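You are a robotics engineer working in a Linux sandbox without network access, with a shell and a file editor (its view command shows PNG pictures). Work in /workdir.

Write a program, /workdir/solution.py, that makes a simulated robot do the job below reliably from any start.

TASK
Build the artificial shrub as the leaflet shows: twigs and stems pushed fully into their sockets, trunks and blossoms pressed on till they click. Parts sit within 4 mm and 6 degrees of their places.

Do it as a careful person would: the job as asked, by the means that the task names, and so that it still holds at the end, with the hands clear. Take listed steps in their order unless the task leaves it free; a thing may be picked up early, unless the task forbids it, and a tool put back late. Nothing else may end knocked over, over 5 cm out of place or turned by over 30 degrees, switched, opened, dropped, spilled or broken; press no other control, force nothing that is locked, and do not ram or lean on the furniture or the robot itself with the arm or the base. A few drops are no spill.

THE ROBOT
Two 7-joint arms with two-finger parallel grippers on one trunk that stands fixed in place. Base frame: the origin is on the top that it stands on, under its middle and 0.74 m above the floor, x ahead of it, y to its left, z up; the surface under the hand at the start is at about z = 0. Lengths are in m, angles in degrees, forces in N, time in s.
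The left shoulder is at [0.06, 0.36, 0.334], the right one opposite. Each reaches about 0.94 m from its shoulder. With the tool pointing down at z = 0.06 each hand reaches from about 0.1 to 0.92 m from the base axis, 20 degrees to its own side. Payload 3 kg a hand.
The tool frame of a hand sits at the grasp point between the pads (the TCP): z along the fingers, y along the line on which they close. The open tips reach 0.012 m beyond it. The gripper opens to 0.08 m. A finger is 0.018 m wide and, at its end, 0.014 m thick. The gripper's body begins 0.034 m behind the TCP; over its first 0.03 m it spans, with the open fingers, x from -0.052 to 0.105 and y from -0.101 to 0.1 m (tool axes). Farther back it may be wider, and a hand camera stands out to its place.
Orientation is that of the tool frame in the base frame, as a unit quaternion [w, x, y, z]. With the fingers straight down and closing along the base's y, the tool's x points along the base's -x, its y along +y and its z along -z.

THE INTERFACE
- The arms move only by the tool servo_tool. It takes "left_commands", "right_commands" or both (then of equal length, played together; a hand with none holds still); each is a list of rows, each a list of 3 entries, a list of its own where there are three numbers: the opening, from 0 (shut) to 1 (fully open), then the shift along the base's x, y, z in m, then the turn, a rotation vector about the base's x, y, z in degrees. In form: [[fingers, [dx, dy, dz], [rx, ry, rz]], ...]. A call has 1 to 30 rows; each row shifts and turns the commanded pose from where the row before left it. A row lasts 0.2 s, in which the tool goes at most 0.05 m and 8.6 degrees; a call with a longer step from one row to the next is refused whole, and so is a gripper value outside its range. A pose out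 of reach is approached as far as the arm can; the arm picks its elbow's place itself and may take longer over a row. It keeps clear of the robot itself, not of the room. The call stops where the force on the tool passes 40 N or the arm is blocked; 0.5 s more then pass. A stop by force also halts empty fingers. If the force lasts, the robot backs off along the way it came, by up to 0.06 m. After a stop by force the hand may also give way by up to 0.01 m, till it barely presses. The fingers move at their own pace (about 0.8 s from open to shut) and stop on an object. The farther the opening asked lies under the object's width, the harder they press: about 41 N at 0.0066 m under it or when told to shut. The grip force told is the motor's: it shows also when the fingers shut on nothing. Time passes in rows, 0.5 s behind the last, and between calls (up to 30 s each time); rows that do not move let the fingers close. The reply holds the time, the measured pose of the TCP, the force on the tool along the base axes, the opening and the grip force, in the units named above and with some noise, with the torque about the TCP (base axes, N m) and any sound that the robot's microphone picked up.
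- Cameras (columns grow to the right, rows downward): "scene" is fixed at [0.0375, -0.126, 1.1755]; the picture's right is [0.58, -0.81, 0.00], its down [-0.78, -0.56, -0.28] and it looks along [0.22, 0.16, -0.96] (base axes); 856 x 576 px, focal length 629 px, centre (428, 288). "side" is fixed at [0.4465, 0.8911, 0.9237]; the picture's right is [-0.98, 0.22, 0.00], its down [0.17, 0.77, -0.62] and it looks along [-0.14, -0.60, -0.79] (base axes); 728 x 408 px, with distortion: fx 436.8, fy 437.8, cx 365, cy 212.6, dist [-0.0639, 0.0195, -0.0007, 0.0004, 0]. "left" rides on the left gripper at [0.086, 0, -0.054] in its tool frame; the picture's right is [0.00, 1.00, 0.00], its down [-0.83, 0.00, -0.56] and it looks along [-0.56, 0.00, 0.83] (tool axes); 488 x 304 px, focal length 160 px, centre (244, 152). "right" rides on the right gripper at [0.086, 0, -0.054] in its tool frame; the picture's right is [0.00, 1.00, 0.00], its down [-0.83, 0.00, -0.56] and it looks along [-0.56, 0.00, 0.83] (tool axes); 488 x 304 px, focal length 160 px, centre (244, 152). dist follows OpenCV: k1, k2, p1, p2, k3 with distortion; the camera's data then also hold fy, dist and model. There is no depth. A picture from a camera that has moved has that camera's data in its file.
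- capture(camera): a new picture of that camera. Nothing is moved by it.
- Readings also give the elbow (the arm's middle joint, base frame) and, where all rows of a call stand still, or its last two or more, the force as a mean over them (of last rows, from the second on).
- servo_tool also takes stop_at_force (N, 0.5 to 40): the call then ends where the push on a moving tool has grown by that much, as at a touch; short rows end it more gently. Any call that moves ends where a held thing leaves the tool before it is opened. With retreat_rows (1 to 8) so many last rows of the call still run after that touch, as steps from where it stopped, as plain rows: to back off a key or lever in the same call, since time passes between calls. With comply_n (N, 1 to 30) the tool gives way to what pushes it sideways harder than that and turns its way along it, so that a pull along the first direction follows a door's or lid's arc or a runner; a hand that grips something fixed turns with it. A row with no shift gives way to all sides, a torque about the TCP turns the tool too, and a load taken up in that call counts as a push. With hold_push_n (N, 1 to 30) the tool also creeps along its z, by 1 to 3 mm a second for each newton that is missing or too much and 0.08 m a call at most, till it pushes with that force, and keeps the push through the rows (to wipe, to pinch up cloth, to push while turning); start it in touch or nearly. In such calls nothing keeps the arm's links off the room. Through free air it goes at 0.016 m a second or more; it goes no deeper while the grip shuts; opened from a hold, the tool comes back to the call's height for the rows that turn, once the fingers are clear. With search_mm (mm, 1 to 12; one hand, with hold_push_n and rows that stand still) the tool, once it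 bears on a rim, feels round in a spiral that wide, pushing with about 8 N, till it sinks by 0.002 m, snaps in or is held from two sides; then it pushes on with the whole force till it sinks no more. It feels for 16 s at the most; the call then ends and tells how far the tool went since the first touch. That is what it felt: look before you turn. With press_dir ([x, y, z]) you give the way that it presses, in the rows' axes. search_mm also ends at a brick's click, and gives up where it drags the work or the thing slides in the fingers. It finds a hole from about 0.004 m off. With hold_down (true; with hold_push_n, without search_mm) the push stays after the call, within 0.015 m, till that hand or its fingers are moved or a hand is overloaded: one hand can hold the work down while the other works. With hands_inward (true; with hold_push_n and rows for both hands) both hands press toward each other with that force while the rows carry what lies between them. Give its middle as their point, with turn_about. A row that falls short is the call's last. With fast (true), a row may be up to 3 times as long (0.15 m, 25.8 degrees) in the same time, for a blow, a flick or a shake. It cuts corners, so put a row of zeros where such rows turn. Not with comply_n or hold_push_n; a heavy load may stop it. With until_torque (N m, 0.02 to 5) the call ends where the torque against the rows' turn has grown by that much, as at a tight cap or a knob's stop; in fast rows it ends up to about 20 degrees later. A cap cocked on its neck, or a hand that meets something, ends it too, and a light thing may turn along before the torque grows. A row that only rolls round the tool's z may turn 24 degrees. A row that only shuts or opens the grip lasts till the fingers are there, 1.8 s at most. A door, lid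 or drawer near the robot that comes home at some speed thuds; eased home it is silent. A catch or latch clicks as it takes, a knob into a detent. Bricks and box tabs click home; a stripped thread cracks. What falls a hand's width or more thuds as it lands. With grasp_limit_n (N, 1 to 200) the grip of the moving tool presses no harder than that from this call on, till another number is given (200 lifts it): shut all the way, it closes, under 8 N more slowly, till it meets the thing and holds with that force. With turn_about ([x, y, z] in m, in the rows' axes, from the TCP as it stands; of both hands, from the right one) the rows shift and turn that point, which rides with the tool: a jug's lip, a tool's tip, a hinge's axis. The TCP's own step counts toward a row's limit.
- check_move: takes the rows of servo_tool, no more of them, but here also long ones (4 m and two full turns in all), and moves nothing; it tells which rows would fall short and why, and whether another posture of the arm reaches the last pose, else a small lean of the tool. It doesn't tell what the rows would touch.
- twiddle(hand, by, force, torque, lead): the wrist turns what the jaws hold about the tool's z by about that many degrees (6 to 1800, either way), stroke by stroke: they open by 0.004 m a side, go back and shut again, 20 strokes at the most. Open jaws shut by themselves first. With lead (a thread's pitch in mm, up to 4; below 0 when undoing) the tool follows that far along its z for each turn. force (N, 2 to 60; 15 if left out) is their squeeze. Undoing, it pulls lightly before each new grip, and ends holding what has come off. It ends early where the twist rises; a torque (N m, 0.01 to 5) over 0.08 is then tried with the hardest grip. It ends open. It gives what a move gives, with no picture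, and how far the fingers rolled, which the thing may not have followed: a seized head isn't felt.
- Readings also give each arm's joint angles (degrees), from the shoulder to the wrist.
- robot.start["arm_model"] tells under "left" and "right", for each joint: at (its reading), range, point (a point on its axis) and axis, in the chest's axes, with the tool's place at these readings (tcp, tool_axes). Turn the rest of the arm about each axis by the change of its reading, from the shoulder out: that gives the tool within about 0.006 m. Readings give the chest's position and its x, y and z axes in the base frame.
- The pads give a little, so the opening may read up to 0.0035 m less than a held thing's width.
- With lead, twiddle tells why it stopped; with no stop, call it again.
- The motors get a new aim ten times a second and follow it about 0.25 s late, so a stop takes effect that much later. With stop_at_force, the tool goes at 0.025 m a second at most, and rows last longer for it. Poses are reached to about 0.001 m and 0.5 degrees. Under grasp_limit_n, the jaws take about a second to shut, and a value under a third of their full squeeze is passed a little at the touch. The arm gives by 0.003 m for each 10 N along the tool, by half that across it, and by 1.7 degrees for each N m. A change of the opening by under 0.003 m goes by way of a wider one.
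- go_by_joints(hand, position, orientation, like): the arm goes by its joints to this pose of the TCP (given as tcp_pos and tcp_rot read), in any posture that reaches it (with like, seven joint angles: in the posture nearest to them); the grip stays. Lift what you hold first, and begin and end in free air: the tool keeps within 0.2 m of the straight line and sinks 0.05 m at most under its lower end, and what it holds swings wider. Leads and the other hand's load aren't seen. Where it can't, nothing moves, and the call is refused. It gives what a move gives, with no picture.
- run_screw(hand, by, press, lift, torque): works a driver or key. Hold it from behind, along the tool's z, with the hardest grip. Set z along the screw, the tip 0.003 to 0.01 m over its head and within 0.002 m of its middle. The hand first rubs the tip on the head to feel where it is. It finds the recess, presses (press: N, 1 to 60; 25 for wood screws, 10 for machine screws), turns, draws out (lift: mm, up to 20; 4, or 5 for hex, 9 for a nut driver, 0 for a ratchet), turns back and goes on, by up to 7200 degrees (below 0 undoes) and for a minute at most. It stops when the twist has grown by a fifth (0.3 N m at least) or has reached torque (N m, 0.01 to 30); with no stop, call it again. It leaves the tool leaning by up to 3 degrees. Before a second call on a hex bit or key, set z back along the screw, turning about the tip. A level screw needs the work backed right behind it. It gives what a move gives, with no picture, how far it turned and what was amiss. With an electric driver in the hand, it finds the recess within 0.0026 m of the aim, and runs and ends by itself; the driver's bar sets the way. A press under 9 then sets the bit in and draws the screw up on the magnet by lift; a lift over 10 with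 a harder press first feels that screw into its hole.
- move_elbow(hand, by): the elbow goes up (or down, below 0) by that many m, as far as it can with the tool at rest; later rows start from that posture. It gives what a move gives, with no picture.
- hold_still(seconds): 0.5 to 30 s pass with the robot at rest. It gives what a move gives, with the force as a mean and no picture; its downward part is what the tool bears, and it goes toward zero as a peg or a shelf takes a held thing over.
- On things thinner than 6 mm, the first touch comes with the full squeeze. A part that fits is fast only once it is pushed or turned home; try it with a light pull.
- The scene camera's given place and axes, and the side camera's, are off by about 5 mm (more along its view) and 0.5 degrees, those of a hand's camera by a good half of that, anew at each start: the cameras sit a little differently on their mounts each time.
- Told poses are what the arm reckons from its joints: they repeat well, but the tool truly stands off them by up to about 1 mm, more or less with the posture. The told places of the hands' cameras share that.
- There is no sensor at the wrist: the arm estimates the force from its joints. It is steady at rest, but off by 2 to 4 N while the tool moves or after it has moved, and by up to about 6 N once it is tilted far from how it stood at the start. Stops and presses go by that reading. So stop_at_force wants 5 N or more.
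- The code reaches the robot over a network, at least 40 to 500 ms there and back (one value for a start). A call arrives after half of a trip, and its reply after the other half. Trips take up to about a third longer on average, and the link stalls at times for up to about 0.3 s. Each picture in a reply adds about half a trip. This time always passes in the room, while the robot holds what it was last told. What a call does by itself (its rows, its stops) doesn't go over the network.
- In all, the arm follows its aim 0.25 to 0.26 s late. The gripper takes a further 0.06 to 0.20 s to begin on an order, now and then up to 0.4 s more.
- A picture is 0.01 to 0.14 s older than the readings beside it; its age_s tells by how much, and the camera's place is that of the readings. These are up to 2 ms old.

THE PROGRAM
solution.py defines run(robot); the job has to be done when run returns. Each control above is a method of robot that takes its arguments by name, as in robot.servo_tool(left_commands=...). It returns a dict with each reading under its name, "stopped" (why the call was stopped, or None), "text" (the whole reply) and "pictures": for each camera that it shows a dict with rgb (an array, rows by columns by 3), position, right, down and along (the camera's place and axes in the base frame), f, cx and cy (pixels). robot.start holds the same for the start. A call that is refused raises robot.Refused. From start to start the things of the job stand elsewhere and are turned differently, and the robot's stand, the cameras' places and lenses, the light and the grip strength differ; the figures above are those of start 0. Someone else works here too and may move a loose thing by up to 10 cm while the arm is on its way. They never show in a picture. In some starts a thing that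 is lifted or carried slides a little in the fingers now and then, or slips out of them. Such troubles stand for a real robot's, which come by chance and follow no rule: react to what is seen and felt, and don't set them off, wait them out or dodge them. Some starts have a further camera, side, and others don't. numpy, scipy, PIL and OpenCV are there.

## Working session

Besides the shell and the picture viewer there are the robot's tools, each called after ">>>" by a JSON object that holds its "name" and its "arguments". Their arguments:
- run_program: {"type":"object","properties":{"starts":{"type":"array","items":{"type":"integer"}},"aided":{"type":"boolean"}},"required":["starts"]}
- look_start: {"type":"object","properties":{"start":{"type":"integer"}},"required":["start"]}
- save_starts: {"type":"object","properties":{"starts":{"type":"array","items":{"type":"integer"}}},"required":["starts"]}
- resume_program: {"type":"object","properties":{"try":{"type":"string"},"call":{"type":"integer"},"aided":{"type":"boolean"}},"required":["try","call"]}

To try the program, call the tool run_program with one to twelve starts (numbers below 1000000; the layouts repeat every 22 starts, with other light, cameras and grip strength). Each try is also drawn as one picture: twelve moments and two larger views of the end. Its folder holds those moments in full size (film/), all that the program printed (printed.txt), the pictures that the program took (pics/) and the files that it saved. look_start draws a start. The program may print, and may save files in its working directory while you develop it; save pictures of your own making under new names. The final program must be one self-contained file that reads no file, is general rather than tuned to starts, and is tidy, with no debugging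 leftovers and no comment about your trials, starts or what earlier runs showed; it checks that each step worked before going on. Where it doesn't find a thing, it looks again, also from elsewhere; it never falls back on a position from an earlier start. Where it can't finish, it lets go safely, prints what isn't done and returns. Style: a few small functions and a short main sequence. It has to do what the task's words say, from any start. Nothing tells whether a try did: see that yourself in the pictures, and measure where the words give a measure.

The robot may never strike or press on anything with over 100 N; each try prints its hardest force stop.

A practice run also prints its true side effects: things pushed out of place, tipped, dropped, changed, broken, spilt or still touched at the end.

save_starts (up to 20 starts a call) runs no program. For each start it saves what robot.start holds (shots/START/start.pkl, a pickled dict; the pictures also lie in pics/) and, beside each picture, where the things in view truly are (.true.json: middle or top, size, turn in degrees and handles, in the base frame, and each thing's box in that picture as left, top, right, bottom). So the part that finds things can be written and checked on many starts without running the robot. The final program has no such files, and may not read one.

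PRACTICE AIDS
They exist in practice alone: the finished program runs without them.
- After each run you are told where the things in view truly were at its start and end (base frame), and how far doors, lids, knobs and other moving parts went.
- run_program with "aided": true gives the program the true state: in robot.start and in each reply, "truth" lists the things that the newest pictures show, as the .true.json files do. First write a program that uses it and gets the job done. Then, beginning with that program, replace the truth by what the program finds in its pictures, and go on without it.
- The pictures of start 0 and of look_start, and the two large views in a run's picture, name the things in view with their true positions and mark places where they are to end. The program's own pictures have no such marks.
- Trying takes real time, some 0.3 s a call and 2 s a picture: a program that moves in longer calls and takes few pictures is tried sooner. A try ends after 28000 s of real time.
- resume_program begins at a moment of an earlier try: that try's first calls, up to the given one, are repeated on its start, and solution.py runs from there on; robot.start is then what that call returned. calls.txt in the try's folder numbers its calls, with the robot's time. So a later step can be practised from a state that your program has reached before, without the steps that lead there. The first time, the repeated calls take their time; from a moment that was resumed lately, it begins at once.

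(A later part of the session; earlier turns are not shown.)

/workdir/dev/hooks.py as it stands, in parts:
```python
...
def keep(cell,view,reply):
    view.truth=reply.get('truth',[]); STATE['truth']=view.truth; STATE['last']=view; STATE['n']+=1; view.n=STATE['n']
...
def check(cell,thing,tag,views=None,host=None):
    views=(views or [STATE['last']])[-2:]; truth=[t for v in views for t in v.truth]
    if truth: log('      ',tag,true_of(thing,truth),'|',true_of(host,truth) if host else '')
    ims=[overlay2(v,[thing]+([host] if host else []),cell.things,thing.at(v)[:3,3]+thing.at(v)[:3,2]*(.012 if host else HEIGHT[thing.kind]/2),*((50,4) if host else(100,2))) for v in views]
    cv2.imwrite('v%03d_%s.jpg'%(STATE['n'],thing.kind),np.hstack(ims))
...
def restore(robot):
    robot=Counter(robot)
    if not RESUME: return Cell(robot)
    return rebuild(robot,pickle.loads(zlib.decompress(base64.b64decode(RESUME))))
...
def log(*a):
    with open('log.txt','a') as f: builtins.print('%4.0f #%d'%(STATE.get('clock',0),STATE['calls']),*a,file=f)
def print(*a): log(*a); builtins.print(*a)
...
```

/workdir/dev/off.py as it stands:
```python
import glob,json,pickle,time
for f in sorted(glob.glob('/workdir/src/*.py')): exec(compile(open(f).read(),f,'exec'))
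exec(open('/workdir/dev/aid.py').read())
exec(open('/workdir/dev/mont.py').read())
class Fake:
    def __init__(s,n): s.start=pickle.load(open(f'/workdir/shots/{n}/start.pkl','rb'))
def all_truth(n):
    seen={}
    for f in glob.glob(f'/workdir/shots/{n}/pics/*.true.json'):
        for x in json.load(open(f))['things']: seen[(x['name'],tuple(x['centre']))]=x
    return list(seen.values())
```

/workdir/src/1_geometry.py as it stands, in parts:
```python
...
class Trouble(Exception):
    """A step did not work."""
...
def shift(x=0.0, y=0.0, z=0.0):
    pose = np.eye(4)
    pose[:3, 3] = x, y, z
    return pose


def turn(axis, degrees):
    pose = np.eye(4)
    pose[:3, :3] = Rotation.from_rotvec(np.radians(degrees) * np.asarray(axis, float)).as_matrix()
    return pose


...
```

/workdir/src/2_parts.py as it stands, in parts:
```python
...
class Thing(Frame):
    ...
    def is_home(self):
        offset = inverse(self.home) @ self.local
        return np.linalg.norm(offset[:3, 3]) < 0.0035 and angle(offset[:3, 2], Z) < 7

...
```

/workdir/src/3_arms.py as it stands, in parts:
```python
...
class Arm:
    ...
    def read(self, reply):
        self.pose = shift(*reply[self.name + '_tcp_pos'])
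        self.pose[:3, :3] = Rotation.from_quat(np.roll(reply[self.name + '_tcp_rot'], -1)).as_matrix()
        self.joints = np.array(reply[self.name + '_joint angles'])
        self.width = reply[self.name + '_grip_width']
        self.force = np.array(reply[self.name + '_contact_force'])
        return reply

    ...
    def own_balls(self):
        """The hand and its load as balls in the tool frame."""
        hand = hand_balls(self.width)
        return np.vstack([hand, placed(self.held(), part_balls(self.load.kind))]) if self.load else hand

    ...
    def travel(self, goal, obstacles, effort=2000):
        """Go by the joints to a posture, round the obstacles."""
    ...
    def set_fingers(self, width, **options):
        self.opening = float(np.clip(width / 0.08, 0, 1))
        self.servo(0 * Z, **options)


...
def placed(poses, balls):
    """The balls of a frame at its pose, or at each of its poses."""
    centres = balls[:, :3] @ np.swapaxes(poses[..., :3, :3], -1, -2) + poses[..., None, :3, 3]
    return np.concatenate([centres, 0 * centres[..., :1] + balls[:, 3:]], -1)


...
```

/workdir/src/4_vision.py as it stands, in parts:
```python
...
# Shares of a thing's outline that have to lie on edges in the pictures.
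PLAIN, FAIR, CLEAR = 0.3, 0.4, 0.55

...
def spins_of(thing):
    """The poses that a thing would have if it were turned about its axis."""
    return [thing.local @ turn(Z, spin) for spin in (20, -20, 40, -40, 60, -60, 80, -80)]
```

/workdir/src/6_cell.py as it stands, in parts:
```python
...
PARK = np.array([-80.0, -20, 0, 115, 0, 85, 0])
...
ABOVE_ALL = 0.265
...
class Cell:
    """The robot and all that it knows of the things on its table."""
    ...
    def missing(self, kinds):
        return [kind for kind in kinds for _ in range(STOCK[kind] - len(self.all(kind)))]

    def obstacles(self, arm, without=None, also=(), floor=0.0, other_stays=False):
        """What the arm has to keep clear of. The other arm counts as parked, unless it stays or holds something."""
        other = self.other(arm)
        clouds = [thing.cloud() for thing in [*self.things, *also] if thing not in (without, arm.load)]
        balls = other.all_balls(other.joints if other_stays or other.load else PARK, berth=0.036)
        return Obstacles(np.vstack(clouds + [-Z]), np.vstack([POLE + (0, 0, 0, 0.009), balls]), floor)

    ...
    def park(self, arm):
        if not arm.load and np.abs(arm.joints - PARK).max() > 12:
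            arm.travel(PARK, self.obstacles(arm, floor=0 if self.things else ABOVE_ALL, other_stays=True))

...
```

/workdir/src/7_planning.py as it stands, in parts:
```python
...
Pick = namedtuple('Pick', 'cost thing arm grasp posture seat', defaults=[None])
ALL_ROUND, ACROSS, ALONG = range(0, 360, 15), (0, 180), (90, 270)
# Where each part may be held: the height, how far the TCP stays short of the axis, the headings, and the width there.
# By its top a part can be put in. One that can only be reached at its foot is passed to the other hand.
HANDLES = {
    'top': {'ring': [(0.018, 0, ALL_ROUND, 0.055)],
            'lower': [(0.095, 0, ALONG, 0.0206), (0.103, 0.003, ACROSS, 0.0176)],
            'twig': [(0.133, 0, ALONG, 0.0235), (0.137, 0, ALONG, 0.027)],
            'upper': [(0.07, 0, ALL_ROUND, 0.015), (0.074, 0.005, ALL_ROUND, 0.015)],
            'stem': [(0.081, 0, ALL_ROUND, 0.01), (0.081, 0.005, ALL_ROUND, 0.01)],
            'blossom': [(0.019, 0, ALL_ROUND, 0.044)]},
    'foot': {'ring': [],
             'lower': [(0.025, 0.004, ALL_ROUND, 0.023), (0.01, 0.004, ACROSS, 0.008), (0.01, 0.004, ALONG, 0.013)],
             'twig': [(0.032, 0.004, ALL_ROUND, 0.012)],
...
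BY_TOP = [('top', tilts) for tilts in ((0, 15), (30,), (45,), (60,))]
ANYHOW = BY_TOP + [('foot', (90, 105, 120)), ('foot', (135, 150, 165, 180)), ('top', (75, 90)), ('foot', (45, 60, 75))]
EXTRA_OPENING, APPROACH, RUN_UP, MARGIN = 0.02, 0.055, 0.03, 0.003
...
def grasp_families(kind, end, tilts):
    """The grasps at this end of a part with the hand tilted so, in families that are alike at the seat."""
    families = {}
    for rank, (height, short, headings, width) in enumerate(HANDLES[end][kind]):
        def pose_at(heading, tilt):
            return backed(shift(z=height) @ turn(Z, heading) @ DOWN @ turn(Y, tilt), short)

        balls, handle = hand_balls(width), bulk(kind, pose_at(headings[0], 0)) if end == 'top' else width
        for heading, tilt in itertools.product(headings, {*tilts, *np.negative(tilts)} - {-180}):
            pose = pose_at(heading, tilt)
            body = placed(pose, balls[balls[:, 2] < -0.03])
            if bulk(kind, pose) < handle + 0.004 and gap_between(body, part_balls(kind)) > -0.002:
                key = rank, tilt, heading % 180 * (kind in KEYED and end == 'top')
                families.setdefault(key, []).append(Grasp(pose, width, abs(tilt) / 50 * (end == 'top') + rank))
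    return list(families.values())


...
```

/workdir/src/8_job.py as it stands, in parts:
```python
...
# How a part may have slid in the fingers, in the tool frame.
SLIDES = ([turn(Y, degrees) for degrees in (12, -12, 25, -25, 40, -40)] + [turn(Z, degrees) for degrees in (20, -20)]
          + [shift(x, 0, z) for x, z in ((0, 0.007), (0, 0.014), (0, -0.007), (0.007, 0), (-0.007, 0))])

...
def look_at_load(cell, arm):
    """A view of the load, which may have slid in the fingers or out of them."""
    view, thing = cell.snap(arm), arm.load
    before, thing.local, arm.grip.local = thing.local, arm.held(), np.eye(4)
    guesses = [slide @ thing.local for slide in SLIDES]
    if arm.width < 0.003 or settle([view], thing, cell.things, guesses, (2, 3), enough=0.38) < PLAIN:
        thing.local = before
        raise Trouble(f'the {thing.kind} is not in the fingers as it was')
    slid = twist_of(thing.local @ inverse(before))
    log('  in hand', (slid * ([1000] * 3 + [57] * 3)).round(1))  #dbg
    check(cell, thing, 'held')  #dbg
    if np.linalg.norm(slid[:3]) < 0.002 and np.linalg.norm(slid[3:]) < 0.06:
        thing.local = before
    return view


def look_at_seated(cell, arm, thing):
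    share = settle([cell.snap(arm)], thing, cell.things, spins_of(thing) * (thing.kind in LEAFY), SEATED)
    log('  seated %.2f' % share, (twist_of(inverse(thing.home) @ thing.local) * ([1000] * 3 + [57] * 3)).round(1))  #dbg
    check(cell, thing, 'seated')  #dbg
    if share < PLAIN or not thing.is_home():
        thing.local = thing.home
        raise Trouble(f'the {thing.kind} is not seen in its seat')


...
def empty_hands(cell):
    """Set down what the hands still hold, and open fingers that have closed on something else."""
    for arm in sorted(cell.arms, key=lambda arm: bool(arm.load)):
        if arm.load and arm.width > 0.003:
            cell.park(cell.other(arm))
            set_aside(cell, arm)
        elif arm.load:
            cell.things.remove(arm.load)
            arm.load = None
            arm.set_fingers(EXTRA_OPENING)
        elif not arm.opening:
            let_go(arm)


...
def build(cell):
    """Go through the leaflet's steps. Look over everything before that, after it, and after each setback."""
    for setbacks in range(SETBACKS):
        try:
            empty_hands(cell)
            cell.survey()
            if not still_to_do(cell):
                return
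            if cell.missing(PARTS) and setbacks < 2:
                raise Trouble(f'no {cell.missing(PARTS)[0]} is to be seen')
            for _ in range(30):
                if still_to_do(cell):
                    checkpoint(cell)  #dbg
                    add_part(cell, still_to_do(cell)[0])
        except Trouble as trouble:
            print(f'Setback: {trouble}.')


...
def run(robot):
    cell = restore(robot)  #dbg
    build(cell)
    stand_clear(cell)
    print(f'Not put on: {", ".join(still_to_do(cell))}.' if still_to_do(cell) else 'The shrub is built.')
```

```bash
cd /workdir; export OMP_NUM_THREADS=1 OPENBLAS_NUM_THREADS=1; mkdir -p old/src_d; cp src/*.py old/src_d/; python3 - <<'P'
import re
def sub(f,a,b):
    s=open(f).read(); assert s.count(a)==1,(f,a,s.count(a)); open(f,'w').write(s.replace(a,b))
sub('src/7_planning.py',"""ALL_ROUND, ACROSS, ALONG = range(0, 360, 15), (0, 180), (90, 270)
""","""ALL_ROUND, ACROSS, ALONG = range(0, 360, 15), (0, 180), (90, 270)
ASKEW = [heading + off for heading in ALONG for off in (15, -15, 30, -30)]
""")
sub('src/7_planning.py',"""# By its top a part can be put in. One that can only be reached at its foot is passed to the other hand.
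""","""# By its top a part can be put in. Held askew it is only carried; held by its foot it is passed to the other hand.
""")
sub('src/7_planning.py',"""            'lower': [(0.095, 0, ALONG, 0.0206), (0.103, 0.003, ACROSS, 0.0176)],""","""            'lower': [(0.095, 0, ALONG, 0.0206)],""")
sub('src/7_planning.py',"""    'foot': {'ring': [],
             'lower'""","""    'askew': {'lower': [(0.097, 0, ASKEW, 0.0235)]},
    'foot': {'lower'""")
sub('src/7_planning.py',"""ANYHOW = BY_TOP + [('foot', (90, 105, 120)), ('foot', (135, 150, 165, 180)), ('top', (75, 90)), ('foot', (45, 60, 75))]""",
"""ANYHOW = BY_TOP + [('askew', (0, 15, 30, 45, 60)), ('foot', (90, 105, 120)), ('foot', (135, 150, 165, 180)),
                   ('top', (75, 90)), ('foot', (45, 60, 75))]""")
sub('src/7_planning.py',"enumerate(HANDLES[end][kind]):","enumerate(HANDLES[end].get(kind, ())):")
sub('src/7_planning.py',"abs(tilt) / 50 * (end == 'top') + rank","abs(tilt) / 50 * (end != 'foot') + rank")
sub('src/8_job.py',"""SLIDES = ([turn(Y, degrees) for degrees in (12, -12, 25, -25, 40, -40)] + [turn(Z, degrees) for degrees in (20, -20)]
          + [shift(x, 0, z) for x, z in ((0, 0.007), (0, 0.014), (0, -0.007), (0.007, 0), (-0.007, 0))])""",
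"""SLIDES = ([turn(Y, degrees) for degrees in (12, -12, 25, -25, 40, -40)]
          + [shift(x, 0, z) for x, z in ((0, 0.007), (0, 0.014), (0, -0.007), (0.007, 0), (-0.007, 0))])""")
sub('src/8_job.py',"guesses = [slide @ thing.local for slide in SLIDES]","guesses = [slide @ thing.local for slide in SLIDES] + spins_of(thing)[:4]")
sub('src/8_job.py',"""    if share < PLAIN or not thing.is_home():""","""    if share < FAINT or not thing.is_home():""")
sub('src/4_vision.py',"PLAIN, FAIR, CLEAR = 0.3, 0.4, 0.55","FAINT, PLAIN, FAIR, CLEAR = 0.2, 0.3, 0.4, 0.55")
sub('src/8_job.py',"""        if arm.load and arm.width > 0.003:
            cell.park""","""        if arm.load:
            arm.set_fingers(0)
        if arm.load and arm.width > 0.003:
            cell.park""")
sub('src/8_job.py',"""            if cell.missing(PARTS) and setbacks < 2:
                raise Trouble(f'no {cell.missing(PARTS)[0]} is to be seen')""","""            if setbacks < 2 and (missing := cell.missing([*PARTS, 'leaflet'])):
                raise Trouble(f'no {missing[0]} is to be seen')""")
sub('src/6_cell.py',"""        if not arm.load and np.abs(arm.joints - PARK).max() > 12:
            arm.travel(PARK, self.obstacles(arm, floor=0 if self.things else ABOVE_ALL, other_stays=True))""",
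"""        \"\"\"Fold an empty arm out of the way. Its hand keeps up, clear of what may have fallen on the table.\"\"\"
        if not arm.load and np.abs(arm.joints - PARK).max() > 12:
            balls = placed(arm.pose, arm.own_balls())
            floor = np.clip((balls[:, 2] - balls[:, 3]).min() - 0.03, 0, 0.12) if self.things else ABOVE_ALL
            arm.travel(PARK, self.obstacles(arm, floor=floor, other_stays=True))""")
sub('src/8_job.py',"""    cell = restore(robot)  #dbg
""","""    cell = Cell(robot)  #final
    cell = restore(robot)  #dbg
""")
P
cat > dev/b.sh <<'E'
#!/bin/bash
# dev build; optional: run folder and checkpoint number to resume from, then extra files
cd /workdir; cat src/*.py dev/aid.py dev/hooks.py | grep -v '#final$' > solution.py
if [ -n "$1" ] && [ "$1" != - ]; then python3 - "$1" "$2" <<'P'
import sys,zlib,base64,pickle
b=open('/workdir/runs/%s/ck%02d.pkl'%(sys.argv[1],int(sys.argv[2])),'rb').read()
open('/workdir/solution.py','a').write('RESUME=%r\n'%base64.b64encode(zlib.compress(b))); print('resume at call',pickle.loads(b)['calls'])
P
fi
shift; shift; [ -n "$1" ] && cat "$@" >> solution.py
python3 -c "import ast;ast.parse(open('solution.py').read())"
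E
cat > dev/final.sh <<'E'
#!/bin/bash
# final build
cd /workdir; cat src/*.py | grep -v '#dbg$' | sed 's/  #final$//' > solution.py
python3 -c "import ast;ast.parse(open('solution.py').read())"; grep -n 'log(\|check(\|keep(\|#dbg' solution.py | grep -v 'np.log'; wc solution.py
E
python3 - <<'P'
exec(open('/workdir/dev/off.py').read())
for k in PARTS:
    print(k,[(e,t,[len(f) for f in grasp_families(k,e,t)]) for e,t in ANYHOW])
P
timeout 500 python3 dev/sim.py 0 7 20
```

```text
ring [('top', (0, 15), [24, 24, 24]), ('top', (30,), [24, 24]), ('top', (45,), [24, 24]), ('top', (60,), [24, 24]), ('askew', (0, 15, 30, 45, 60), []), ('foot', (90, 105, 120), []), ('foot', (135, 150, 165, 180), []), ('top', (75, 90), [24, 24, 24, 24]), ('foot', (45, 60, 75), [])]
lower [('top', (0, 15), [2, 2, 2]), ('top', (30,), [2, 2]), ('top', (45,), [2, 2]), ('top', (60,), [2, 2]), ('askew', (0, 15, 30, 45, 60), [8, 8, 8, 8, 8, 8, 8, 8, 8]), ('foot', (90, 105, 120), [24, 18, 18, 18, 18, 24, 2, 2, 2, 2]), ('foot', (135, 150, 165, 180), [24, 18, 20, 24, 20, 18, 24, 2, 2, 2, 2, 2, 2]), ('top', (75, 90), [2, 2]), ('foot', (45, 60, 75), [])]
twig [('top', (0, 15), [2, 2, 2, 2, 2, 2]), ('top', (30,), [2, 2]), ('top', (45,), [2, 2]), ('top', (60,), [2, 2, 2, 2]), ('askew', (0, 15, 30, 45, 60), []), ('foot', (90, 105, 120), [24, 24, 24, 24, 24, 24]), ('foot', (135, 150, 165, 180), [24, 24, 24, 24, 24, 24, 24]), ('top', (75, 90), [2, 2, 2, 2, 2, 2, 2, 2]), ('foot', (45, 60, 75), [18, 15])]
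upper [('top', (0, 15), [2, 2, 2, 2, 2, 2, 2, 2, 2, 2, 2, 2, 2, 2, 2, 2, 2, 2, 2, 2, 2, 2, 2, 2, 2, 2, 2, 2, 2, 2, 2, 2, 2, 2, 2, 2, 2, 2, 2, 2, 2, 2, 2, 2, 2, 2, 2, 2, 2, 2, 2, 2, 2, 2, 2, 2, 2, 2, 2, 2, 2, 2, 2, 2, 2, 2, 2, 2]), ('top', (30,), [2, 2, 2, 2, 2, 2, 2, 2, 2, 2, 2, 2, 2, 2, 2, 2, 2, 2, 2, 2, 2, 2, 2, 2, 2, 2, 2, 2, 2, 2, 2, 2, 2, 2, 2, 2, 2, 2, 2, 2, 2, 2]), ('top', (45,), [2, 2, 2, 2, 2, 2, 2, 2, 2, 2, 2, 2, 2, 2, 2, 2, 2, 2, 2, 2, 2, 2, 2, 2, 2, 2, 2, 2, 2, 2, 2, 2, 2, 2, 2, 2, 2, 2, 2, 2, 2, 2]), ('top', (60,), [2, 2, 2, 2, 2, 2, 2, 2, 2, 2, 2, 2, 2, 2, 2, 2, 2, 2, 2, 2, 2, 2, 2, 2, 2, 2, 2, 2, 2, 2, 2, 2, 2, 2, 2, 2, 2, 2, 2, 2, 2, 2, 2, 2]), ('askew', (0, 15, 30, 45, 60), []), ('foot', (90, 105, 120), [6, 6, 6, 6, 6, 6]), ('foot', (135, 150, 165, 180), [6, 6, 6, 6, 6, 6, 6]), ('top', (75, 90), [2, 2, 2, 2, 2, 2, 2, 2, 2, 2, 2, 2, 2, 2, 2, 2, 2, 2, 2, 2, 2, 2, 2, 2, 2, 2, 2, 2, 2, 2, 2, 2, 2, 2, 2, 2, 2, 2, 2, 2, 2, 2, 2, 2, 2, 2, 2, 2, 2, 2, 2, 2, 2, 2, 2, 2, 2, 2, 2, 2, 2, 2, 2, 2, 2, 2, 2, 2, 2, 2, 2, 2, 2, 2, 2, 2, 2, 2, 2, 2, 2, 2, 2, 2, 2, 2, 2, 2, 2, 2, 2, 2, 2, 2, 2, 2]), ('foot', (45, 60, 75), [2, 1, 2, 2, 2, 1])]
stem [('top', (0, 15), [24, 14, 14, 24, 24, 24]), ('top', (30,), [14, 14, 24, 24]), ('top', (45,), [14, 14, 24, 24]), ('top', (60,), [16, 16, 24, 24]), ('askew', (0, 15, 30, 45, 60), []), ('foot', (90, 105, 120), [24, 24, 24, 24, 24, 24]), ('foot', (135, 150, 165, 180), [24, 24, 24, 24, 24, 24, 24]), ('top', (75, 90), [24, 24, 24, 24, 24, 24, 24, 24]), ('foot', (45, 60, 75), [24, 24, 9, 9])]
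blossom [('top', (0, 15), [24, 24, 24]), ('top', (30,), [24, 24]), ('top', (45,), [24, 24]), ('top', (60,), [24, 24]), ('askew', (0, 15, 30, 45, 60), []), ('foot', (90, 105, 120), [24, 24, 24, 24, 11, 11]), ('foot', (135, 150, 165, 180), [24, 24, 24, 24, 24, 5, 5]), ('top', (75, 90), [24, 24, 24, 24]), ('foot', (45, 60, 75), [4, 4])]
0 ok 37s hops 121 path 53 riR-15 loL-60 >aside loR0 twR15 >aside stR0 >aside twR15 twL-15 twL0 twL-15 upR0 stL-15 stL0 stL0 blL15 blR15 blR-45 (r74)
7 ok 34s hops 111 path 52 riR0 loL120f loR0 >aside loR0 twR0 >aside twR15 twL-15 twL-15 twR15 (r78) (r77) upL-30 stL-15 stL0 stL0 blL-15 blR0 (r64) (r84) blL30
20 ok 36s hops 121 path 58 riR-15 loR-90f loL0 >aside loL0 stL15 >aside blL15 >aside twL-15 twR-15 (r157) twR0 twL15 (r109) upR-15 stR-15 stR15 stR-15 blR-15 blL0 blR-15
```

```bash
cd /workdir; export OMP_NUM_THREADS=1 OPENBLAS_NUM_THREADS=1; bash dev/b.sh; mkdir -p tmp; rm -rf tmp/snap; mkdir tmp/snap; (for k in upper lower twig stem blossom; do echo "== $k"; python3 dev/sim.py -l $k 0 2 4 6 9 11 13 15 17 19; done > tmp/sim_l.txt 2>&1 &)
```

```text
(no output)
```

>>> {"name": "run_program", "arguments": {"starts": [44,45,46,47,48,49,50,51,52,53,54,55], "aided": true}}

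```text
start 44: the program did not end by itself; ended at 51 s after 41 calls; force stops 0; side effects: none; picture: runs/036_start44/film.png
truly, at the start (base frame, m): green moss ring middle [0.166, -0.014, 0.008], turned -78.0 degrees; leafy twig middle [0.276, 0.627, 0.076], turned 117.0 degrees; leafy twig middle [0.509, 0.479, 0.076], turned -49.0 degrees; leafy twig middle [0.174, 0.222, 0.076], turned -148.0 degrees; leafy twig middle [0.522, 0.302, 0.076], turned -122.0 degrees; flower stem middle [0.459, 0.13, 0.045], turned -5.0 degrees; flower stem middle [0.43, -0.064, 0.045], turned -137.0 degrees; flower stem middle [0.182, -0.15, 0.045], turned -169.0 degrees; long lower trunk middle [0.18, 0.461, 0.053], turned -130.0 degrees; short upper trunk middle [0.155, 0.08, 0.04], turned 21.0 degrees; pink camellia blossom middle [0.275, -0.002, 0.015], turned -133.0 degrees; pink camellia blossom middle [0.299, -0.199, 0.015], turned 135.0 degrees; pink camellia blossom middle [0.046, -0.23, 0.015], turned 132.0 degrees; leaflet middle [0.615, -0.193, 0.133], turned -88.0 degrees; twig block middle [0.37, 0.42, 0.013], turned -90.0 degrees; stem block middle [0.382, -0.095, 0.013], turned -93.0 degrees
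truly, at the end (base frame, m): green moss ring middle [0.166, -0.014, 0.008], turned -78.0 degrees; leafy twig middle [0.276, 0.627, 0.076], turned 117.0 degrees; leafy twig middle [0.509, 0.479, 0.076], turned -49.0 degrees; leafy twig middle [0.174, 0.222, 0.076], turned -148.0 degrees; leafy twig middle [0.522, 0.302, 0.076], turned -122.0 degrees; flower stem middle [0.459, 0.13, 0.045], turned -5.0 degrees; flower stem middle [0.43, -0.064, 0.045], turned -137.0 degrees; flower stem middle [0.182, -0.15, 0.045], turned -169.0 degrees; long lower trunk middle [0.18, 0.461, 0.053], turned -130.0 degrees; short upper trunk middle [0.155, 0.08, 0.04], turned 21.0 degrees; pink camellia blossom middle [0.275, -0.002, 0.015], turned -133.0 degrees; pink camellia blossom middle [0.299, -0.199, 0.015], turned 135.0 degrees; pink camellia blossom middle [0.046, -0.23, 0.015], turned 132.0 degrees; leaflet middle [0.615, -0.193, 0.133], turned -88.0 degrees; stem block middle [0.382, -0.095, 0.013], turned -93.0 degrees

start 45: the program ran to its end; ended at 935 s after 700 calls; force stops 0; side effects: none; picture: runs/036_start45/film.png
truly, at the start (base frame, m): green moss ring middle [0.411, -0.361, 0.008], turned -75.0 degrees; leafy twig middle [0.51, 0.523, 0.076], turned 26.0 degrees; leafy twig middle [0.214, 0.491, 0.076], turned -180.0 degrees; leafy twig middle [0.41, 0.397, 0.076], turned -13.0 degrees; leafy twig middle [0.369, 0.233, 0.086], turned -44.0 degrees; flower stem middle [0.251, -0.184, 0.045], turned 26.0 degrees; flower stem middle [0.247, -0.024, 0.045], turned -174.0 degrees; flower stem middle [0.403, -0.184, 0.045], turned -176.0 degrees; long lower trunk middle [0.155, 0.214, 0.053], turned -130.0 degrees; short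 upper trunk middle [0.149, 0.075, 0.04], turned 23.0 degrees; pink camellia blossom middle [0.155, -0.216, 0.015], turned -131.0 degrees; pink camellia blossom middle [0.456, 0.061, 0.015], turned 101.0 degrees; pink camellia blossom middle [0.31, -0.294, 0.015], turned 2.0 degrees; leaflet middle [0.613, -0.264, 0.133], turned -89.0 degrees; stem block middle [0.36, -0.112, 0.013], turned -82.0 degrees; leaflet middle [0.896, 0.45, 0.133], turned 90.0 degrees
truly, at the end (base frame, m): green moss ring middle [0.321, 0.1, 0.074], turned -34.0 degrees; leafy twig middle [0.321, 0.014, 0.136], turned -163.0 degrees; leafy twig middle [0.397, 0.1, 0.179], turned -170.0 degrees; leafy twig middle [0.242, 0.1, 0.179], turned 111.0 degrees; leafy twig middle [0.32, 0.186, 0.136], turned -33.0 degrees; flower stem middle [0.32, 0.149, 0.214], turned 95.0 degrees; flower stem middle [0.32, 0.1, 0.253], turned -150.0 degrees; flower stem middle [0.32, 0.051, 0.214], turned -174.0 degrees; long lower trunk middle [0.32, 0.1, 0.111], turned -90.0 degrees; short upper trunk middle [0.32, 0.1, 0.188], turned -90.0 degrees; pink camellia blossom middle [0.32, 0.188, 0.246], turned -156.0 degrees; pink camellia blossom middle [0.32, 0.1, 0.303], turned 154.0 degrees; pink camellia blossom middle [0.32, 0.012, 0.246], turned 19.0 degrees
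Setback: the blossom does not go home.
The shrub is built.

start 46: the program ran to its end; ended at 800 s after 574 calls; force stops 0; side effects: none; picture: runs/036_start46/film.png
truly, at the start (base frame, m): green moss ring middle [0.399, -0.625, 0.008], turned 55.0 degrees; leafy twig middle [0.49, 0.353, 0.076], turned 171.0 degrees; leafy twig middle [0.505, 0.184, 0.076], turned -153.0 degrees; leafy twig middle [0.36, 0.063, 0.086], turned -45.0 degrees; leafy twig middle [0.469, -0.101, 0.076], turned 96.0 degrees; flower stem middle [0.442, -0.505, 0.045], turned -177.0 degrees; flower stem middle [0.146, -0.214, 0.045], turned 34.0 degrees; flower stem middle [0.203, -0.399, 0.045], turned -44.0 degrees; long lower trunk middle [0.12, 0.163, 0.053], turned -130.0 degrees; short upper trunk middle [0.152, -0.119, 0.04], turned -33.0 degrees; pink camellia blossom middle [0.157, -0.027, 0.015], turned -27.0 degrees; pink camellia blossom middle [0.449, -0.408, 0.015], turned 6.0 degrees; pink camellia blossom middle [0.222, -0.579, 0.015], turned 19.0 degrees; leaflet middle [0.599, -0.435, 0.133], turned -89.0 degrees; stem block middle [0.36, -0.39, 0.013], turned -90.0 degrees; weighted white planter middle [0.32, -0.15, 0.04], turned -90.0 degrees
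truly, at the end (base frame, m): green moss ring middle [0.319, -0.15, 0.074], turned -175.0 degrees; leafy twig middle [0.397, -0.149, 0.179], turned 111.0 degrees; leafy twig middle [0.243, -0.15, 0.179], turned -69.0 degrees; leafy twig middle [0.319, -0.064, 0.136], turned -16.0 degrees; leafy twig middle [0.321, -0.236, 0.136], turned 33.0 degrees; flower stem middle [0.32, -0.15, 0.253], turned -60.0 degrees; flower stem middle [0.32, -0.199, 0.214], turned 70.0 degrees; flower stem middle [0.32, -0.101, 0.214], turned -44.0 degrees; long lower trunk middle [0.32, -0.15, 0.111], turned -90.0 degrees; short upper trunk middle [0.32, -0.15, 0.188], turned 90.0 degrees; pink camellia blossom middle [0.32, -0.062, 0.246], turned 151.0 degrees; pink camellia blossom middle [0.32, -0.238, 0.246], turned 12.0 degrees; pink camellia blossom middle [0.32, -0.15, 0.303], turned 85.0 degrees
The shrub is built.

start 47: the program ran to its end; ended at 1131 s after 778 calls; force stops 0; side effects: none; picture: runs/036_start47/film.png
truly, at the start (base frame, m): green moss ring middle [0.275, -0.426, 0.008], turned 79.0 degrees; leafy twig middle [0.377, 0.462, 0.076], turned -50.0 degrees; leafy twig middle [0.352, 0.246, 0.086], turned -51.0 degrees; leafy twig middle [0.462, 0.122, 0.076], turned -90.0 degrees; leafy twig middle [0.144, 0.024, 0.076], turned 60.0 degrees; flower stem middle [0.267, -0.255, 0.045], turned 129.0 degrees; flower stem middle [0.073, -0.206, 0.045], turned -151.0 degrees; flower stem middle [0.368, -0.452, 0.045], turned 173.0 degrees; long lower trunk middle [0.073, 0.218, 0.053], turned -115.0 degrees; short upper trunk middle [0.44, -0.012, 0.04], turned 26.0 degrees; pink camellia blossom middle [0.464, -0.127, 0.015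], turned -38.0 degrees; pink camellia blossom middle [0.175, -0.142, 0.015], turned 171.0 degrees; pink camellia blossom middle [0.197, -0.532, 0.015], turned 74.0 degrees; leaflet middle [0.599, -0.411, 0.133], turned -98.0 degrees; stem block middle [0.386, -0.32, 0.013], turned -104.0 degrees; weighted white planter middle [0.32, -0.05, 0.04], turned -90.0 degrees
truly, at the end (base frame, m): green moss ring middle [0.319, -0.05, 0.074], turned 159.0 degrees; leafy twig middle [0.242, -0.049, 0.179], turned -132.0 degrees; leafy twig middle [0.321, 0.036, 0.136], turned 15.0 degrees; leafy twig middle [0.32, -0.136, 0.136], turned -115.0 degrees; leafy twig middle [0.397, -0.051, 0.179], turned 48.0 degrees; flower stem middle [0.319, -0.099, 0.214], turned 177.0 degrees; flower stem middle [0.32, -0.05, 0.253], turned -106.0 degrees; flower stem middle [0.321, -0.001, 0.214], turned -158.0 degrees; long lower trunk middle [0.32, -0.05, 0.111], turned -90.0 degrees; short upper trunk middle [0.32, -0.05, 0.188], turned 89.0 degrees; pink camellia blossom middle [0.318, -0.138, 0.246], turned -23.0 degrees; pink camellia blossom middle [0.322, 0.038, 0.246], turned -75.0 degrees; pink camellia blossom middle [0.32, -0.05, 0.303], turned -163.0 degrees
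Setback: the left arm fell short.
Setback: the left arm fell short.
The shrub is built.

start 48: the program ran to its end; ended at 961 s after 579 calls; force stops 0; side effects: none; picture: runs/036_start48/film.png
truly, at the start (base frame, m): green moss ring middle [0.271, -0.426, 0.008], turned -88.0 degrees; leafy twig middle [0.432, 0.435, 0.076], turned 174.0 degrees; leafy twig middle [0.169, 0.009, 0.076], turned 123.0 degrees; leafy twig middle [0.392, 0.241, 0.076], turned 163.0 degrees; leafy twig middle [0.485, -0.039, 0.076], turned -132.0 degrees; flower stem middle [0.242, -0.298, 0.045], turned 21.0 degrees; flower stem middle [0.451, -0.206, 0.045], turned -173.0 degrees; flower stem middle [0.376, -0.53, 0.045], turned 64.0 degrees; long lower trunk middle [0.098, 0.194, 0.053], turned -162.0 degrees; short upper trunk middle [0.269, 0.342, 0.04], turned -130.0 degrees; pink camellia blossom middle [0.162, -0.165, 0.015], turned -21.0 degrees; pink camellia blossom middle [0.188, -0.451, 0.015], turned 169.0 degrees; pink camellia blossom middle [0.454, -0.378, 0.015], turned -106.0 degrees; leaflet middle [0.618, -0.39, 0.133], turned -89.0 degrees; stem block middle [0.36, -0.29, 0.013], turned -90.0 degrees; twig block middle [0.35, 0.192, 0.013], turned -87.0 degrees
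truly, at the end (base frame, m): green moss ring middle [0.32, -0.05, 0.074], turned -9.0 degrees; leafy twig middle [0.397, -0.05, 0.179], turned 109.0 degrees; leafy twig middle [0.243, -0.049, 0.179], turned 49.0 degrees; leafy twig middle [0.321, 0.036, 0.137], turned -178.0 degrees; leafy twig middle [0.32, -0.136, 0.136], turned -115.0 degrees; flower stem middle [0.32, -0.05, 0.253], turned 60.0 degrees; flower stem middle [0.319, -0.099, 0.214], turned 172.0 degrees; flower stem middle [0.321, -0.001, 0.214], turned -171.0 degrees; long lower trunk middle [0.32, -0.05, 0.111], turned -90.0 degrees; short upper trunk middle [0.32, -0.05, 0.188], turned 89.0 degrees; pink camellia blossom middle [0.318, -0.138, 0.246], turned -66.0 degrees; pink camellia blossom middle [0.32, -0.05, 0.303], turned -80.0 degrees; pink camellia blossom middle [0.321, 0.038, 0.246], turned -90.0 degrees
The shrub is built.

start 49: the program did not end by itself; ended at 50 s after 40 calls; force stops 0; side effects: none; picture: runs/036_start49/film.png
truly, at the start (base frame, m): green moss ring middle [0.277, -0.307, 0.008], turned -89.0 degrees; leafy twig middle [0.415, 0.569, 0.076], turned 68.0 degrees; leafy twig middle [0.369, 0.363, 0.086], turned -46.0 degrees; leafy twig middle [0.475, 0.239, 0.076], turned -164.0 degrees; leafy twig middle [0.257, 0.505, 0.076], turned -69.0 degrees; flower stem middle [0.491, 0.012, 0.045], turned 15.0 degrees; flower stem middle [0.131, -0.13, 0.045], turned 177.0 degrees; flower stem middle [0.394, -0.31, 0.045], turned -150.0 degrees; long lower trunk middle [0.176, 0.23, 0.053], turned -152.0 degrees; short upper trunk middle [0.142, 0.046, 0.04], turned -143.0 degrees; pink camellia blossom middle [0.166, -0.252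, 0.015], turned -59.0 degrees; pink camellia blossom middle [0.246, -0.067, 0.015], turned 114.0 degrees; pink camellia blossom middle [0.449, -0.13, 0.015], turned 89.0 degrees; leaflet middle [0.622, -0.275, 0.133], turned -89.0 degrees; stem block middle [0.364, -0.181, 0.013], turned -90.0 degrees; weighted white planter middle [0.32, 0.05, 0.04], turned -90.0 degrees
truly, at the end (base frame, m): green moss ring middle [0.277, -0.307, 0.008], turned -89.0 degrees; leafy twig middle [0.415, 0.569, 0.076], turned 68.0 degrees; leafy twig middle [0.369, 0.363, 0.086], turned -46.0 degrees; leafy twig middle [0.475, 0.239, 0.076], turned -164.0 degrees; leafy twig middle [0.257, 0.505, 0.076], turned -69.0 degrees; flower stem middle [0.491, 0.012, 0.045], turned 15.0 degrees; flower stem middle [0.131, -0.13, 0.045], turned 177.0 degrees; flower stem middle [0.394, -0.31, 0.045], turned -150.0 degrees; long lower trunk middle [0.176, 0.23, 0.053], turned -152.0 degrees; short upper trunk middle [0.142, 0.046, 0.04], turned -143.0 degrees; pink camellia blossom middle [0.166, -0.252, 0.015], turned -59.0 degrees; pink camellia blossom middle [0.246, -0.067, 0.015], turned 114.0 degrees; pink camellia blossom middle [0.449, -0.13, 0.015], turned 89.0 degrees; leaflet middle [0.622, -0.275, 0.133], turned -89.0 degrees; stem block middle [0.364, -0.181, 0.013], turned -90.0 degrees; weighted white planter middle [0.32, 0.05, 0.04], turned -90.0 degrees

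start 50: the program did not end by itself; ended at 49 s after 45 calls; force stops 0; side effects: none; picture: runs/036_start50/film.png
truly, at the start (base frame, m): green moss ring middle [0.119, -0.598, 0.008], turned -28.0 degrees; leafy twig middle [0.38, 0.307, 0.076], turned -42.0 degrees; leafy twig middle [0.462, 0.18, 0.086], turned -29.0 degrees; leafy twig middle [0.488, 0.092, 0.086], turned -29.0 degrees; leafy twig middle [0.513, 0.003, 0.086], turned -29.0 degrees; flower stem middle [0.43, -0.345, 0.045], turned 88.0 degrees; flower stem middle [0.378, -0.515, 0.017], turned 137.0 degrees; flower stem middle [0.242, -0.551, 0.045], turned 20.0 degrees; long lower trunk middle [0.232, 0.259, 0.053], turned -177.0 degrees; short upper trunk middle [0.167, 0.057, 0.04], turned -93.0 degrees; pink camellia blossom middle [0.166, -0.178, 0.015], turned -169.0 degrees; pink camellia blossom middle [0.438, -0.232, 0.015], turned -150.0 degrees; pink camellia blossom middle [0.218, -0.299, 0.015], turned -178.0 degrees; leaflet middle [0.604, -0.439, 0.133], turned -87.0 degrees; stem block middle [0.35, -0.373, 0.013], turned -93.0 degrees; twig block middle [0.475, 0.136, 0.013], turned -74.0 degrees
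truly, at the end (base frame, m): green moss ring middle [0.119, -0.598, 0.008], turned -28.0 degrees; leafy twig middle [0.38, 0.307, 0.076], turned -42.0 degrees; leafy twig middle [0.462, 0.18, 0.086], turned -29.0 degrees; leafy twig middle [0.488, 0.092, 0.086], turned -29.0 degrees; leafy twig middle [0.513, 0.003, 0.086], turned -29.0 degrees; flower stem middle [0.43, -0.345, 0.045], turned 88.0 degrees; flower stem middle [0.378, -0.515, 0.017], turned 137.0 degrees; flower stem middle [0.242, -0.551, 0.045], turned 20.0 degrees; long lower trunk middle [0.232, 0.259, 0.053], turned -177.0 degrees; short upper trunk middle [0.167, 0.057, 0.04], turned -93.0 degrees; pink camellia blossom middle [0.166, -0.178, 0.015], turned -169.0 degrees; pink camellia blossom middle [0.438, -0.232, 0.015], turned -150.0 degrees; pink camellia blossom middle [0.218, -0.299, 0.015], turned -178.0 degrees; weighted white planter middle [0.32, -0.15, 0.04], turned -90.0 degrees; leaflet middle [0.604, -0.439, 0.133], turned -87.0 degrees; twig block middle [0.475, 0.136, 0.013], turned -74.0 degrees

start 51: the program ran to its end; ended at 827 s after 607 calls; force stops 0; side effects: none; picture: runs/036_start51/film.png
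truly, at the start (base frame, m): green moss ring middle [0.443, -0.117, 0.008], turned 105.0 degrees; leafy twig middle [0.536, 0.578, 0.076], turned -173.0 degrees; leafy twig middle [0.357, 0.456, 0.086], turned -52.0 degrees; leafy twig middle [0.459, 0.092, 0.076], turned 161.0 degrees; leafy twig middle [0.119, 0.139, 0.076], turned -28.0 degrees; flower stem middle [0.255, -0.119, 0.045], turned 156.0 degrees; flower stem middle [0.447, -0.02, 0.045], turned 104.0 degrees; flower stem middle [0.39, -0.303, 0.045], turned 100.0 degrees; long lower trunk middle [0.115, 0.491, 0.033], turned -40.0 degrees; short upper trunk middle [0.444, 0.203, 0.04], turned -66.0 degrees; pink camellia blossom middle [0.16, -0.254, 0.015], turned 45.0 degrees; pink camellia blossom middle [0.458, -0.214, 0.015], turned -90.0 degrees; pink camellia blossom middle [0.16, 0.036, 0.015], turned 98.0 degrees; leaflet middle [0.619, -0.202, 0.133], turned -92.0 degrees; twig block middle [0.351, 0.411, 0.013], turned -97.0 degrees; weighted white planter middle [0.32, 0.15, 0.04], turned -90.0 degrees
truly, at the end (base frame, m): green moss ring middle [0.32, 0.15, 0.074], turned 109.0 degrees; leafy twig middle [0.321, 0.236, 0.136], turned 163.0 degrees; leafy twig middle [0.319, 0.064, 0.136], turned 32.0 degrees; leafy twig middle [0.243, 0.15, 0.179], turned -111.0 degrees; leafy twig middle [0.397, 0.15, 0.179], turned -69.0 degrees; flower stem middle [0.321, 0.199, 0.214], turned -31.0 degrees; flower stem middle [0.319, 0.101, 0.214], turned 43.0 degrees; flower stem middle [0.32, 0.15, 0.253], turned 119.0 degrees; long lower trunk middle [0.32, 0.15, 0.111], turned -90.0 degrees; short upper trunk middle [0.32, 0.15, 0.188], turned -91.0 degrees; pink camellia blossom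 middle [0.32, 0.15, 0.303], turned 46.0 degrees; pink camellia blossom middle [0.321, 0.238, 0.246], turned 83.0 degrees; pink camellia blossom middle [0.319, 0.062, 0.246], turned -52.0 degrees
The shrub is built.

start 52: the program did not end by itself; ended at 49 s after 41 calls; force stops 0; side effects: none; picture: runs/036_start52/film.png
truly, at the start (base frame, m): green moss ring middle [0.215, -0.073, 0.008], turned 131.0 degrees; leafy twig middle [0.219, 0.634, 0.076], turned -56.0 degrees; leafy twig middle [0.555, 0.515, 0.076], turned -59.0 degrees; leafy twig middle [0.458, 0.092, 0.076], turned 172.0 degrees; leafy twig middle [0.386, 0.338, 0.076], turned 11.0 degrees; flower stem middle [0.298, 0.021, 0.045], turned 81.0 degrees; flower stem middle [0.361, -0.334, 0.045], turned -148.0 degrees; flower stem middle [0.416, -0.044, 0.045], turned -4.0 degrees; long lower trunk middle [0.129, 0.491, 0.053], turned 152.0 degrees; short upper trunk middle [0.152, 0.074, 0.04], turned -121.0 degrees; pink camellia blossom middle [0.173, 0.179, 0.015], turned -56.0 degrees; pink camellia blossom middle [0.136, -0.251, 0.015], turned -134.0 degrees; pink camellia blossom middle [0.179, -0.173, 0.015], turned -85.0 degrees; leaflet middle [0.604, -0.195, 0.133], turned -89.0 degrees; weighted white planter middle [0.32, 0.15, 0.04], turned -90.0 degrees; twig block middle [0.345, 0.431, 0.013], turned -96.0 degrees
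truly, at the end (base frame, m): green moss ring middle [0.215, -0.073, 0.008], turned 131.0 degrees; leafy twig middle [0.219, 0.634, 0.076], turned -56.0 degrees; leafy twig middle [0.555, 0.515, 0.076], turned -59.0 degrees; leafy twig middle [0.458, 0.092, 0.076], turned 172.0 degrees; leafy twig middle [0.386, 0.338, 0.076], turned 11.0 degrees; flower stem middle [0.298, 0.021, 0.045], turned 81.0 degrees; flower stem middle [0.361, -0.334, 0.045], turned -148.0 degrees; flower stem middle [0.416, -0.044, 0.045], turned -4.0 degrees; long lower trunk middle [0.129, 0.491, 0.053], turned 152.0 degrees; short upper trunk middle [0.152, 0.074, 0.04], turned -121.0 degrees; pink camellia blossom middle [0.173, 0.179, 0.015], turned -56.0 degrees; pink camellia blossom middle [0.136, -0.251, 0.015], turned -134.0 degrees; pink camellia blossom middle [0.179, -0.173, 0.015], turned -85.0 degrees; leaflet middle [0.604, -0.195, 0.133], turned -89.0 degrees; stem block middle [0.328, -0.082, 0.013], turned -96.0 degrees

start 53: the program ran to its end; ended at 1190 s after 619 calls; force stops 0; side effects: none; picture: runs/036_start53/film.png
truly, at the start (base frame, m): green moss ring middle [0.453, -0.29, 0.008], turned 10.0 degrees; leafy twig middle [0.385, 0.488, 0.076], turned -146.0 degrees; leafy twig middle [0.551, 0.251, 0.076], turned 120.0 degrees; leafy twig middle [0.46, -0.06, 0.076], turned -94.0 degrees; leafy twig middle [0.37, 0.082, 0.086], turned -45.0 degrees; flower stem middle [0.212, -0.21, 0.045], turned -11.0 degrees; flower stem middle [0.356, -0.298, 0.055], turned -49.0 degrees; flower stem middle [0.135, -0.486, 0.045], turned 144.0 degrees; long lower trunk middle [0.257, 0.343, 0.053], turned -108.0 degrees; short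 upper trunk middle [0.144, 0.195, 0.04], turned 59.0 degrees; pink camellia blossom middle [0.166, 0.033, 0.015], turned 161.0 degrees; pink camellia blossom middle [0.165, -0.074, 0.015], turned -27.0 degrees; pink camellia blossom middle [0.452, -0.418, 0.015], turned 45.0 degrees; leaflet middle [0.607, -0.362, 0.133], turned -88.0 degrees; weighted white planter middle [0.32, -0.05, 0.04], turned -90.0 degrees; twig block middle [0.37, 0.22, 0.013], turned -90.0 degrees
truly, at the end (base frame, m): green moss ring middle [0.32, -0.05, 0.074], turned 9.0 degrees; leafy twig middle [0.243, -0.05, 0.179], turned -92.0 degrees; leafy twig middle [0.32, -0.136, 0.136], turned -115.0 degrees; leafy twig middle [0.32, 0.036, 0.136], turned -4.0 degrees; leafy twig middle [0.397, -0.05, 0.179], turned 96.0 degrees; flower stem middle [0.321, -0.001, 0.214], turned -74.0 degrees; flower stem middle [0.319, -0.099, 0.214], turned -8.0 degrees; flower stem middle [0.32, -0.05, 0.253], turned -60.0 degrees; long lower trunk middle [0.32, -0.05, 0.111], turned -90.0 degrees; short upper trunk middle [0.32, -0.05, 0.188], turned 89.0 degrees; pink camellia blossom middle [0.32, -0.05, 0.303], turned 175.0 degrees; pink camellia blossom middle [0.319, -0.138, 0.246], turned 110.0 degrees; pink camellia blossom middle [0.322, 0.038, 0.246], turned 73.0 degrees
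The shrub is built.

start 54: the program did not end by itself; ended at 46 s after 40 calls; force stops 0; side effects: none; picture: runs/036_start54/film.png
truly, at the start (base frame, m): green moss ring middle [0.208, -0.268, 0.008], turned 175.0 degrees; leafy twig middle [0.34, 0.342, 0.076], turned -133.0 degrees; leafy twig middle [0.517, 0.391, 0.076], turned 105.0 degrees; leafy twig middle [0.473, 0.24, 0.086], turned -41.0 degrees; leafy twig middle [0.479, 0.148, 0.086], turned -41.0 degrees; flower stem middle [0.238, -0.361, 0.045], turned -178.0 degrees; flower stem middle [0.497, -0.008, 0.045], turned -104.0 degrees; flower stem middle [0.129, -0.129, 0.045], turned -110.0 degrees; long lower trunk middle [0.179, 0.127, 0.053], turned -79.0 degrees; short upper trunk middle [0.137, 0.235, 0.04], turned 14.0 degrees; pink camellia blossom middle [0.255, -0.099, 0.015], turned 110.0 degrees; pink camellia blossom middle [0.177, -0.023, 0.015], turned -69.0 degrees; pink camellia blossom middle [0.406, -0.379, 0.015], turned -149.0 degrees; leaflet middle [0.614, -0.304, 0.133], turned -91.0 degrees; stem block middle [0.36, -0.19, 0.013], turned -90.0 degrees; twig block middle [0.47, 0.286, 0.013], turned -86.0 degrees
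truly, at the end (base frame, m): green moss ring middle [0.208, -0.268, 0.008], turned 175.0 degrees; leafy twig middle [0.34, 0.342, 0.076], turned -133.0 degrees; leafy twig middle [0.517, 0.391, 0.076], turned 105.0 degrees; leafy twig middle [0.473, 0.24, 0.086], turned -41.0 degrees; leafy twig middle [0.479, 0.148, 0.086], turned -41.0 degrees; flower stem middle [0.238, -0.361, 0.045], turned -178.0 degrees; flower stem middle [0.497, -0.008, 0.045], turned -104.0 degrees; flower stem middle [0.129, -0.129, 0.045], turned -110.0 degrees; long lower trunk middle [0.179, 0.127, 0.053], turned -79.0 degrees; short upper trunk middle [0.137, 0.235, 0.04], turned 14.0 degrees; pink camellia blossom middle [0.255, -0.099, 0.015], turned 110.0 degrees; pink camellia blossom middle [0.177, -0.023, 0.015], turned -69.0 degrees; pink camellia blossom middle [0.406, -0.379, 0.015], turned -149.0 degrees; leaflet middle [0.614, -0.304, 0.133], turned -91.0 degrees; stem block middle [0.36, -0.19, 0.013], turned -90.0 degrees; weighted white planter middle [0.32, 0.05, 0.04], turned -90.0 degrees

start 55: the program did not end by itself; ended at 47 s after 40 calls; force stops 0; side effects: none; picture: runs/036_start55/film.png
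truly, at the start (base frame, m): green moss ring middle [0.164, -0.252, 0.008], turned -154.0 degrees; leafy twig middle [0.573, 0.459, 0.076], turned -165.0 degrees; leafy twig middle [0.14, 0.154, 0.076], turned -55.0 degrees; leafy twig middle [0.509, 0.275, 0.076], turned 2.0 degrees; leafy twig middle [0.33, 0.58, 0.076], turned -12.0 degrees; flower stem middle [0.296, 0.005, 0.045], turned -163.0 degrees; flower stem middle [0.346, -0.305, 0.045], turned -31.0 degrees; flower stem middle [0.421, -0.161, 0.055], turned -51.0 degrees; long lower trunk middle [0.177, 0.526, 0.053], turned -33.0 degrees; short upper trunk middle [0.317, 0.423, 0.04], turned 95.0 degrees; pink camellia blossom middle [0.038, -0.091, 0.015], turned -14.0 degrees; pink camellia blossom middle [0.209, -0.09, 0.015], turned -130.0 degrees; pink camellia blossom middle [0.179, 0.001, 0.015], turned -24.0 degrees; leaflet middle [0.583, -0.253, 0.133], turned -89.0 degrees; twig block middle [0.37, 0.42, 0.013], turned -90.0 degrees; weighted white planter middle [0.32, 0.15, 0.04], turned -90.0 degrees
truly, at the end (base frame, m): green moss ring middle [0.164, -0.252, 0.008], turned -154.0 degrees; leafy twig middle [0.573, 0.459, 0.076], turned -165.0 degrees; leafy twig middle [0.14, 0.154, 0.076], turned -55.0 degrees; leafy twig middle [0.509, 0.275, 0.076], turned 2.0 degrees; leafy twig middle [0.33, 0.58, 0.076], turned -12.0 degrees; flower stem middle [0.296, 0.005, 0.045], turned -163.0 degrees; flower stem middle [0.346, -0.305, 0.045], turned -31.0 degrees; flower stem middle [0.421, -0.161, 0.055], turned -51.0 degrees; long lower trunk middle [0.177, 0.526, 0.053], turned -33.0 degrees; short upper trunk middle [0.317, 0.423, 0.04], turned 95.0 degrees; pink camellia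 blossom middle [0.038, -0.091, 0.015], turned -14.0 degrees; pink camellia blossom middle [0.209, -0.09, 0.015], turned -130.0 degrees; pink camellia blossom middle [0.179, 0.001, 0.015], turned -24.0 degrees; leaflet middle [0.583, -0.253, 0.133], turned -89.0 degrees; stem block middle [0.431, -0.074, 0.013], turned -96.0 degrees
```

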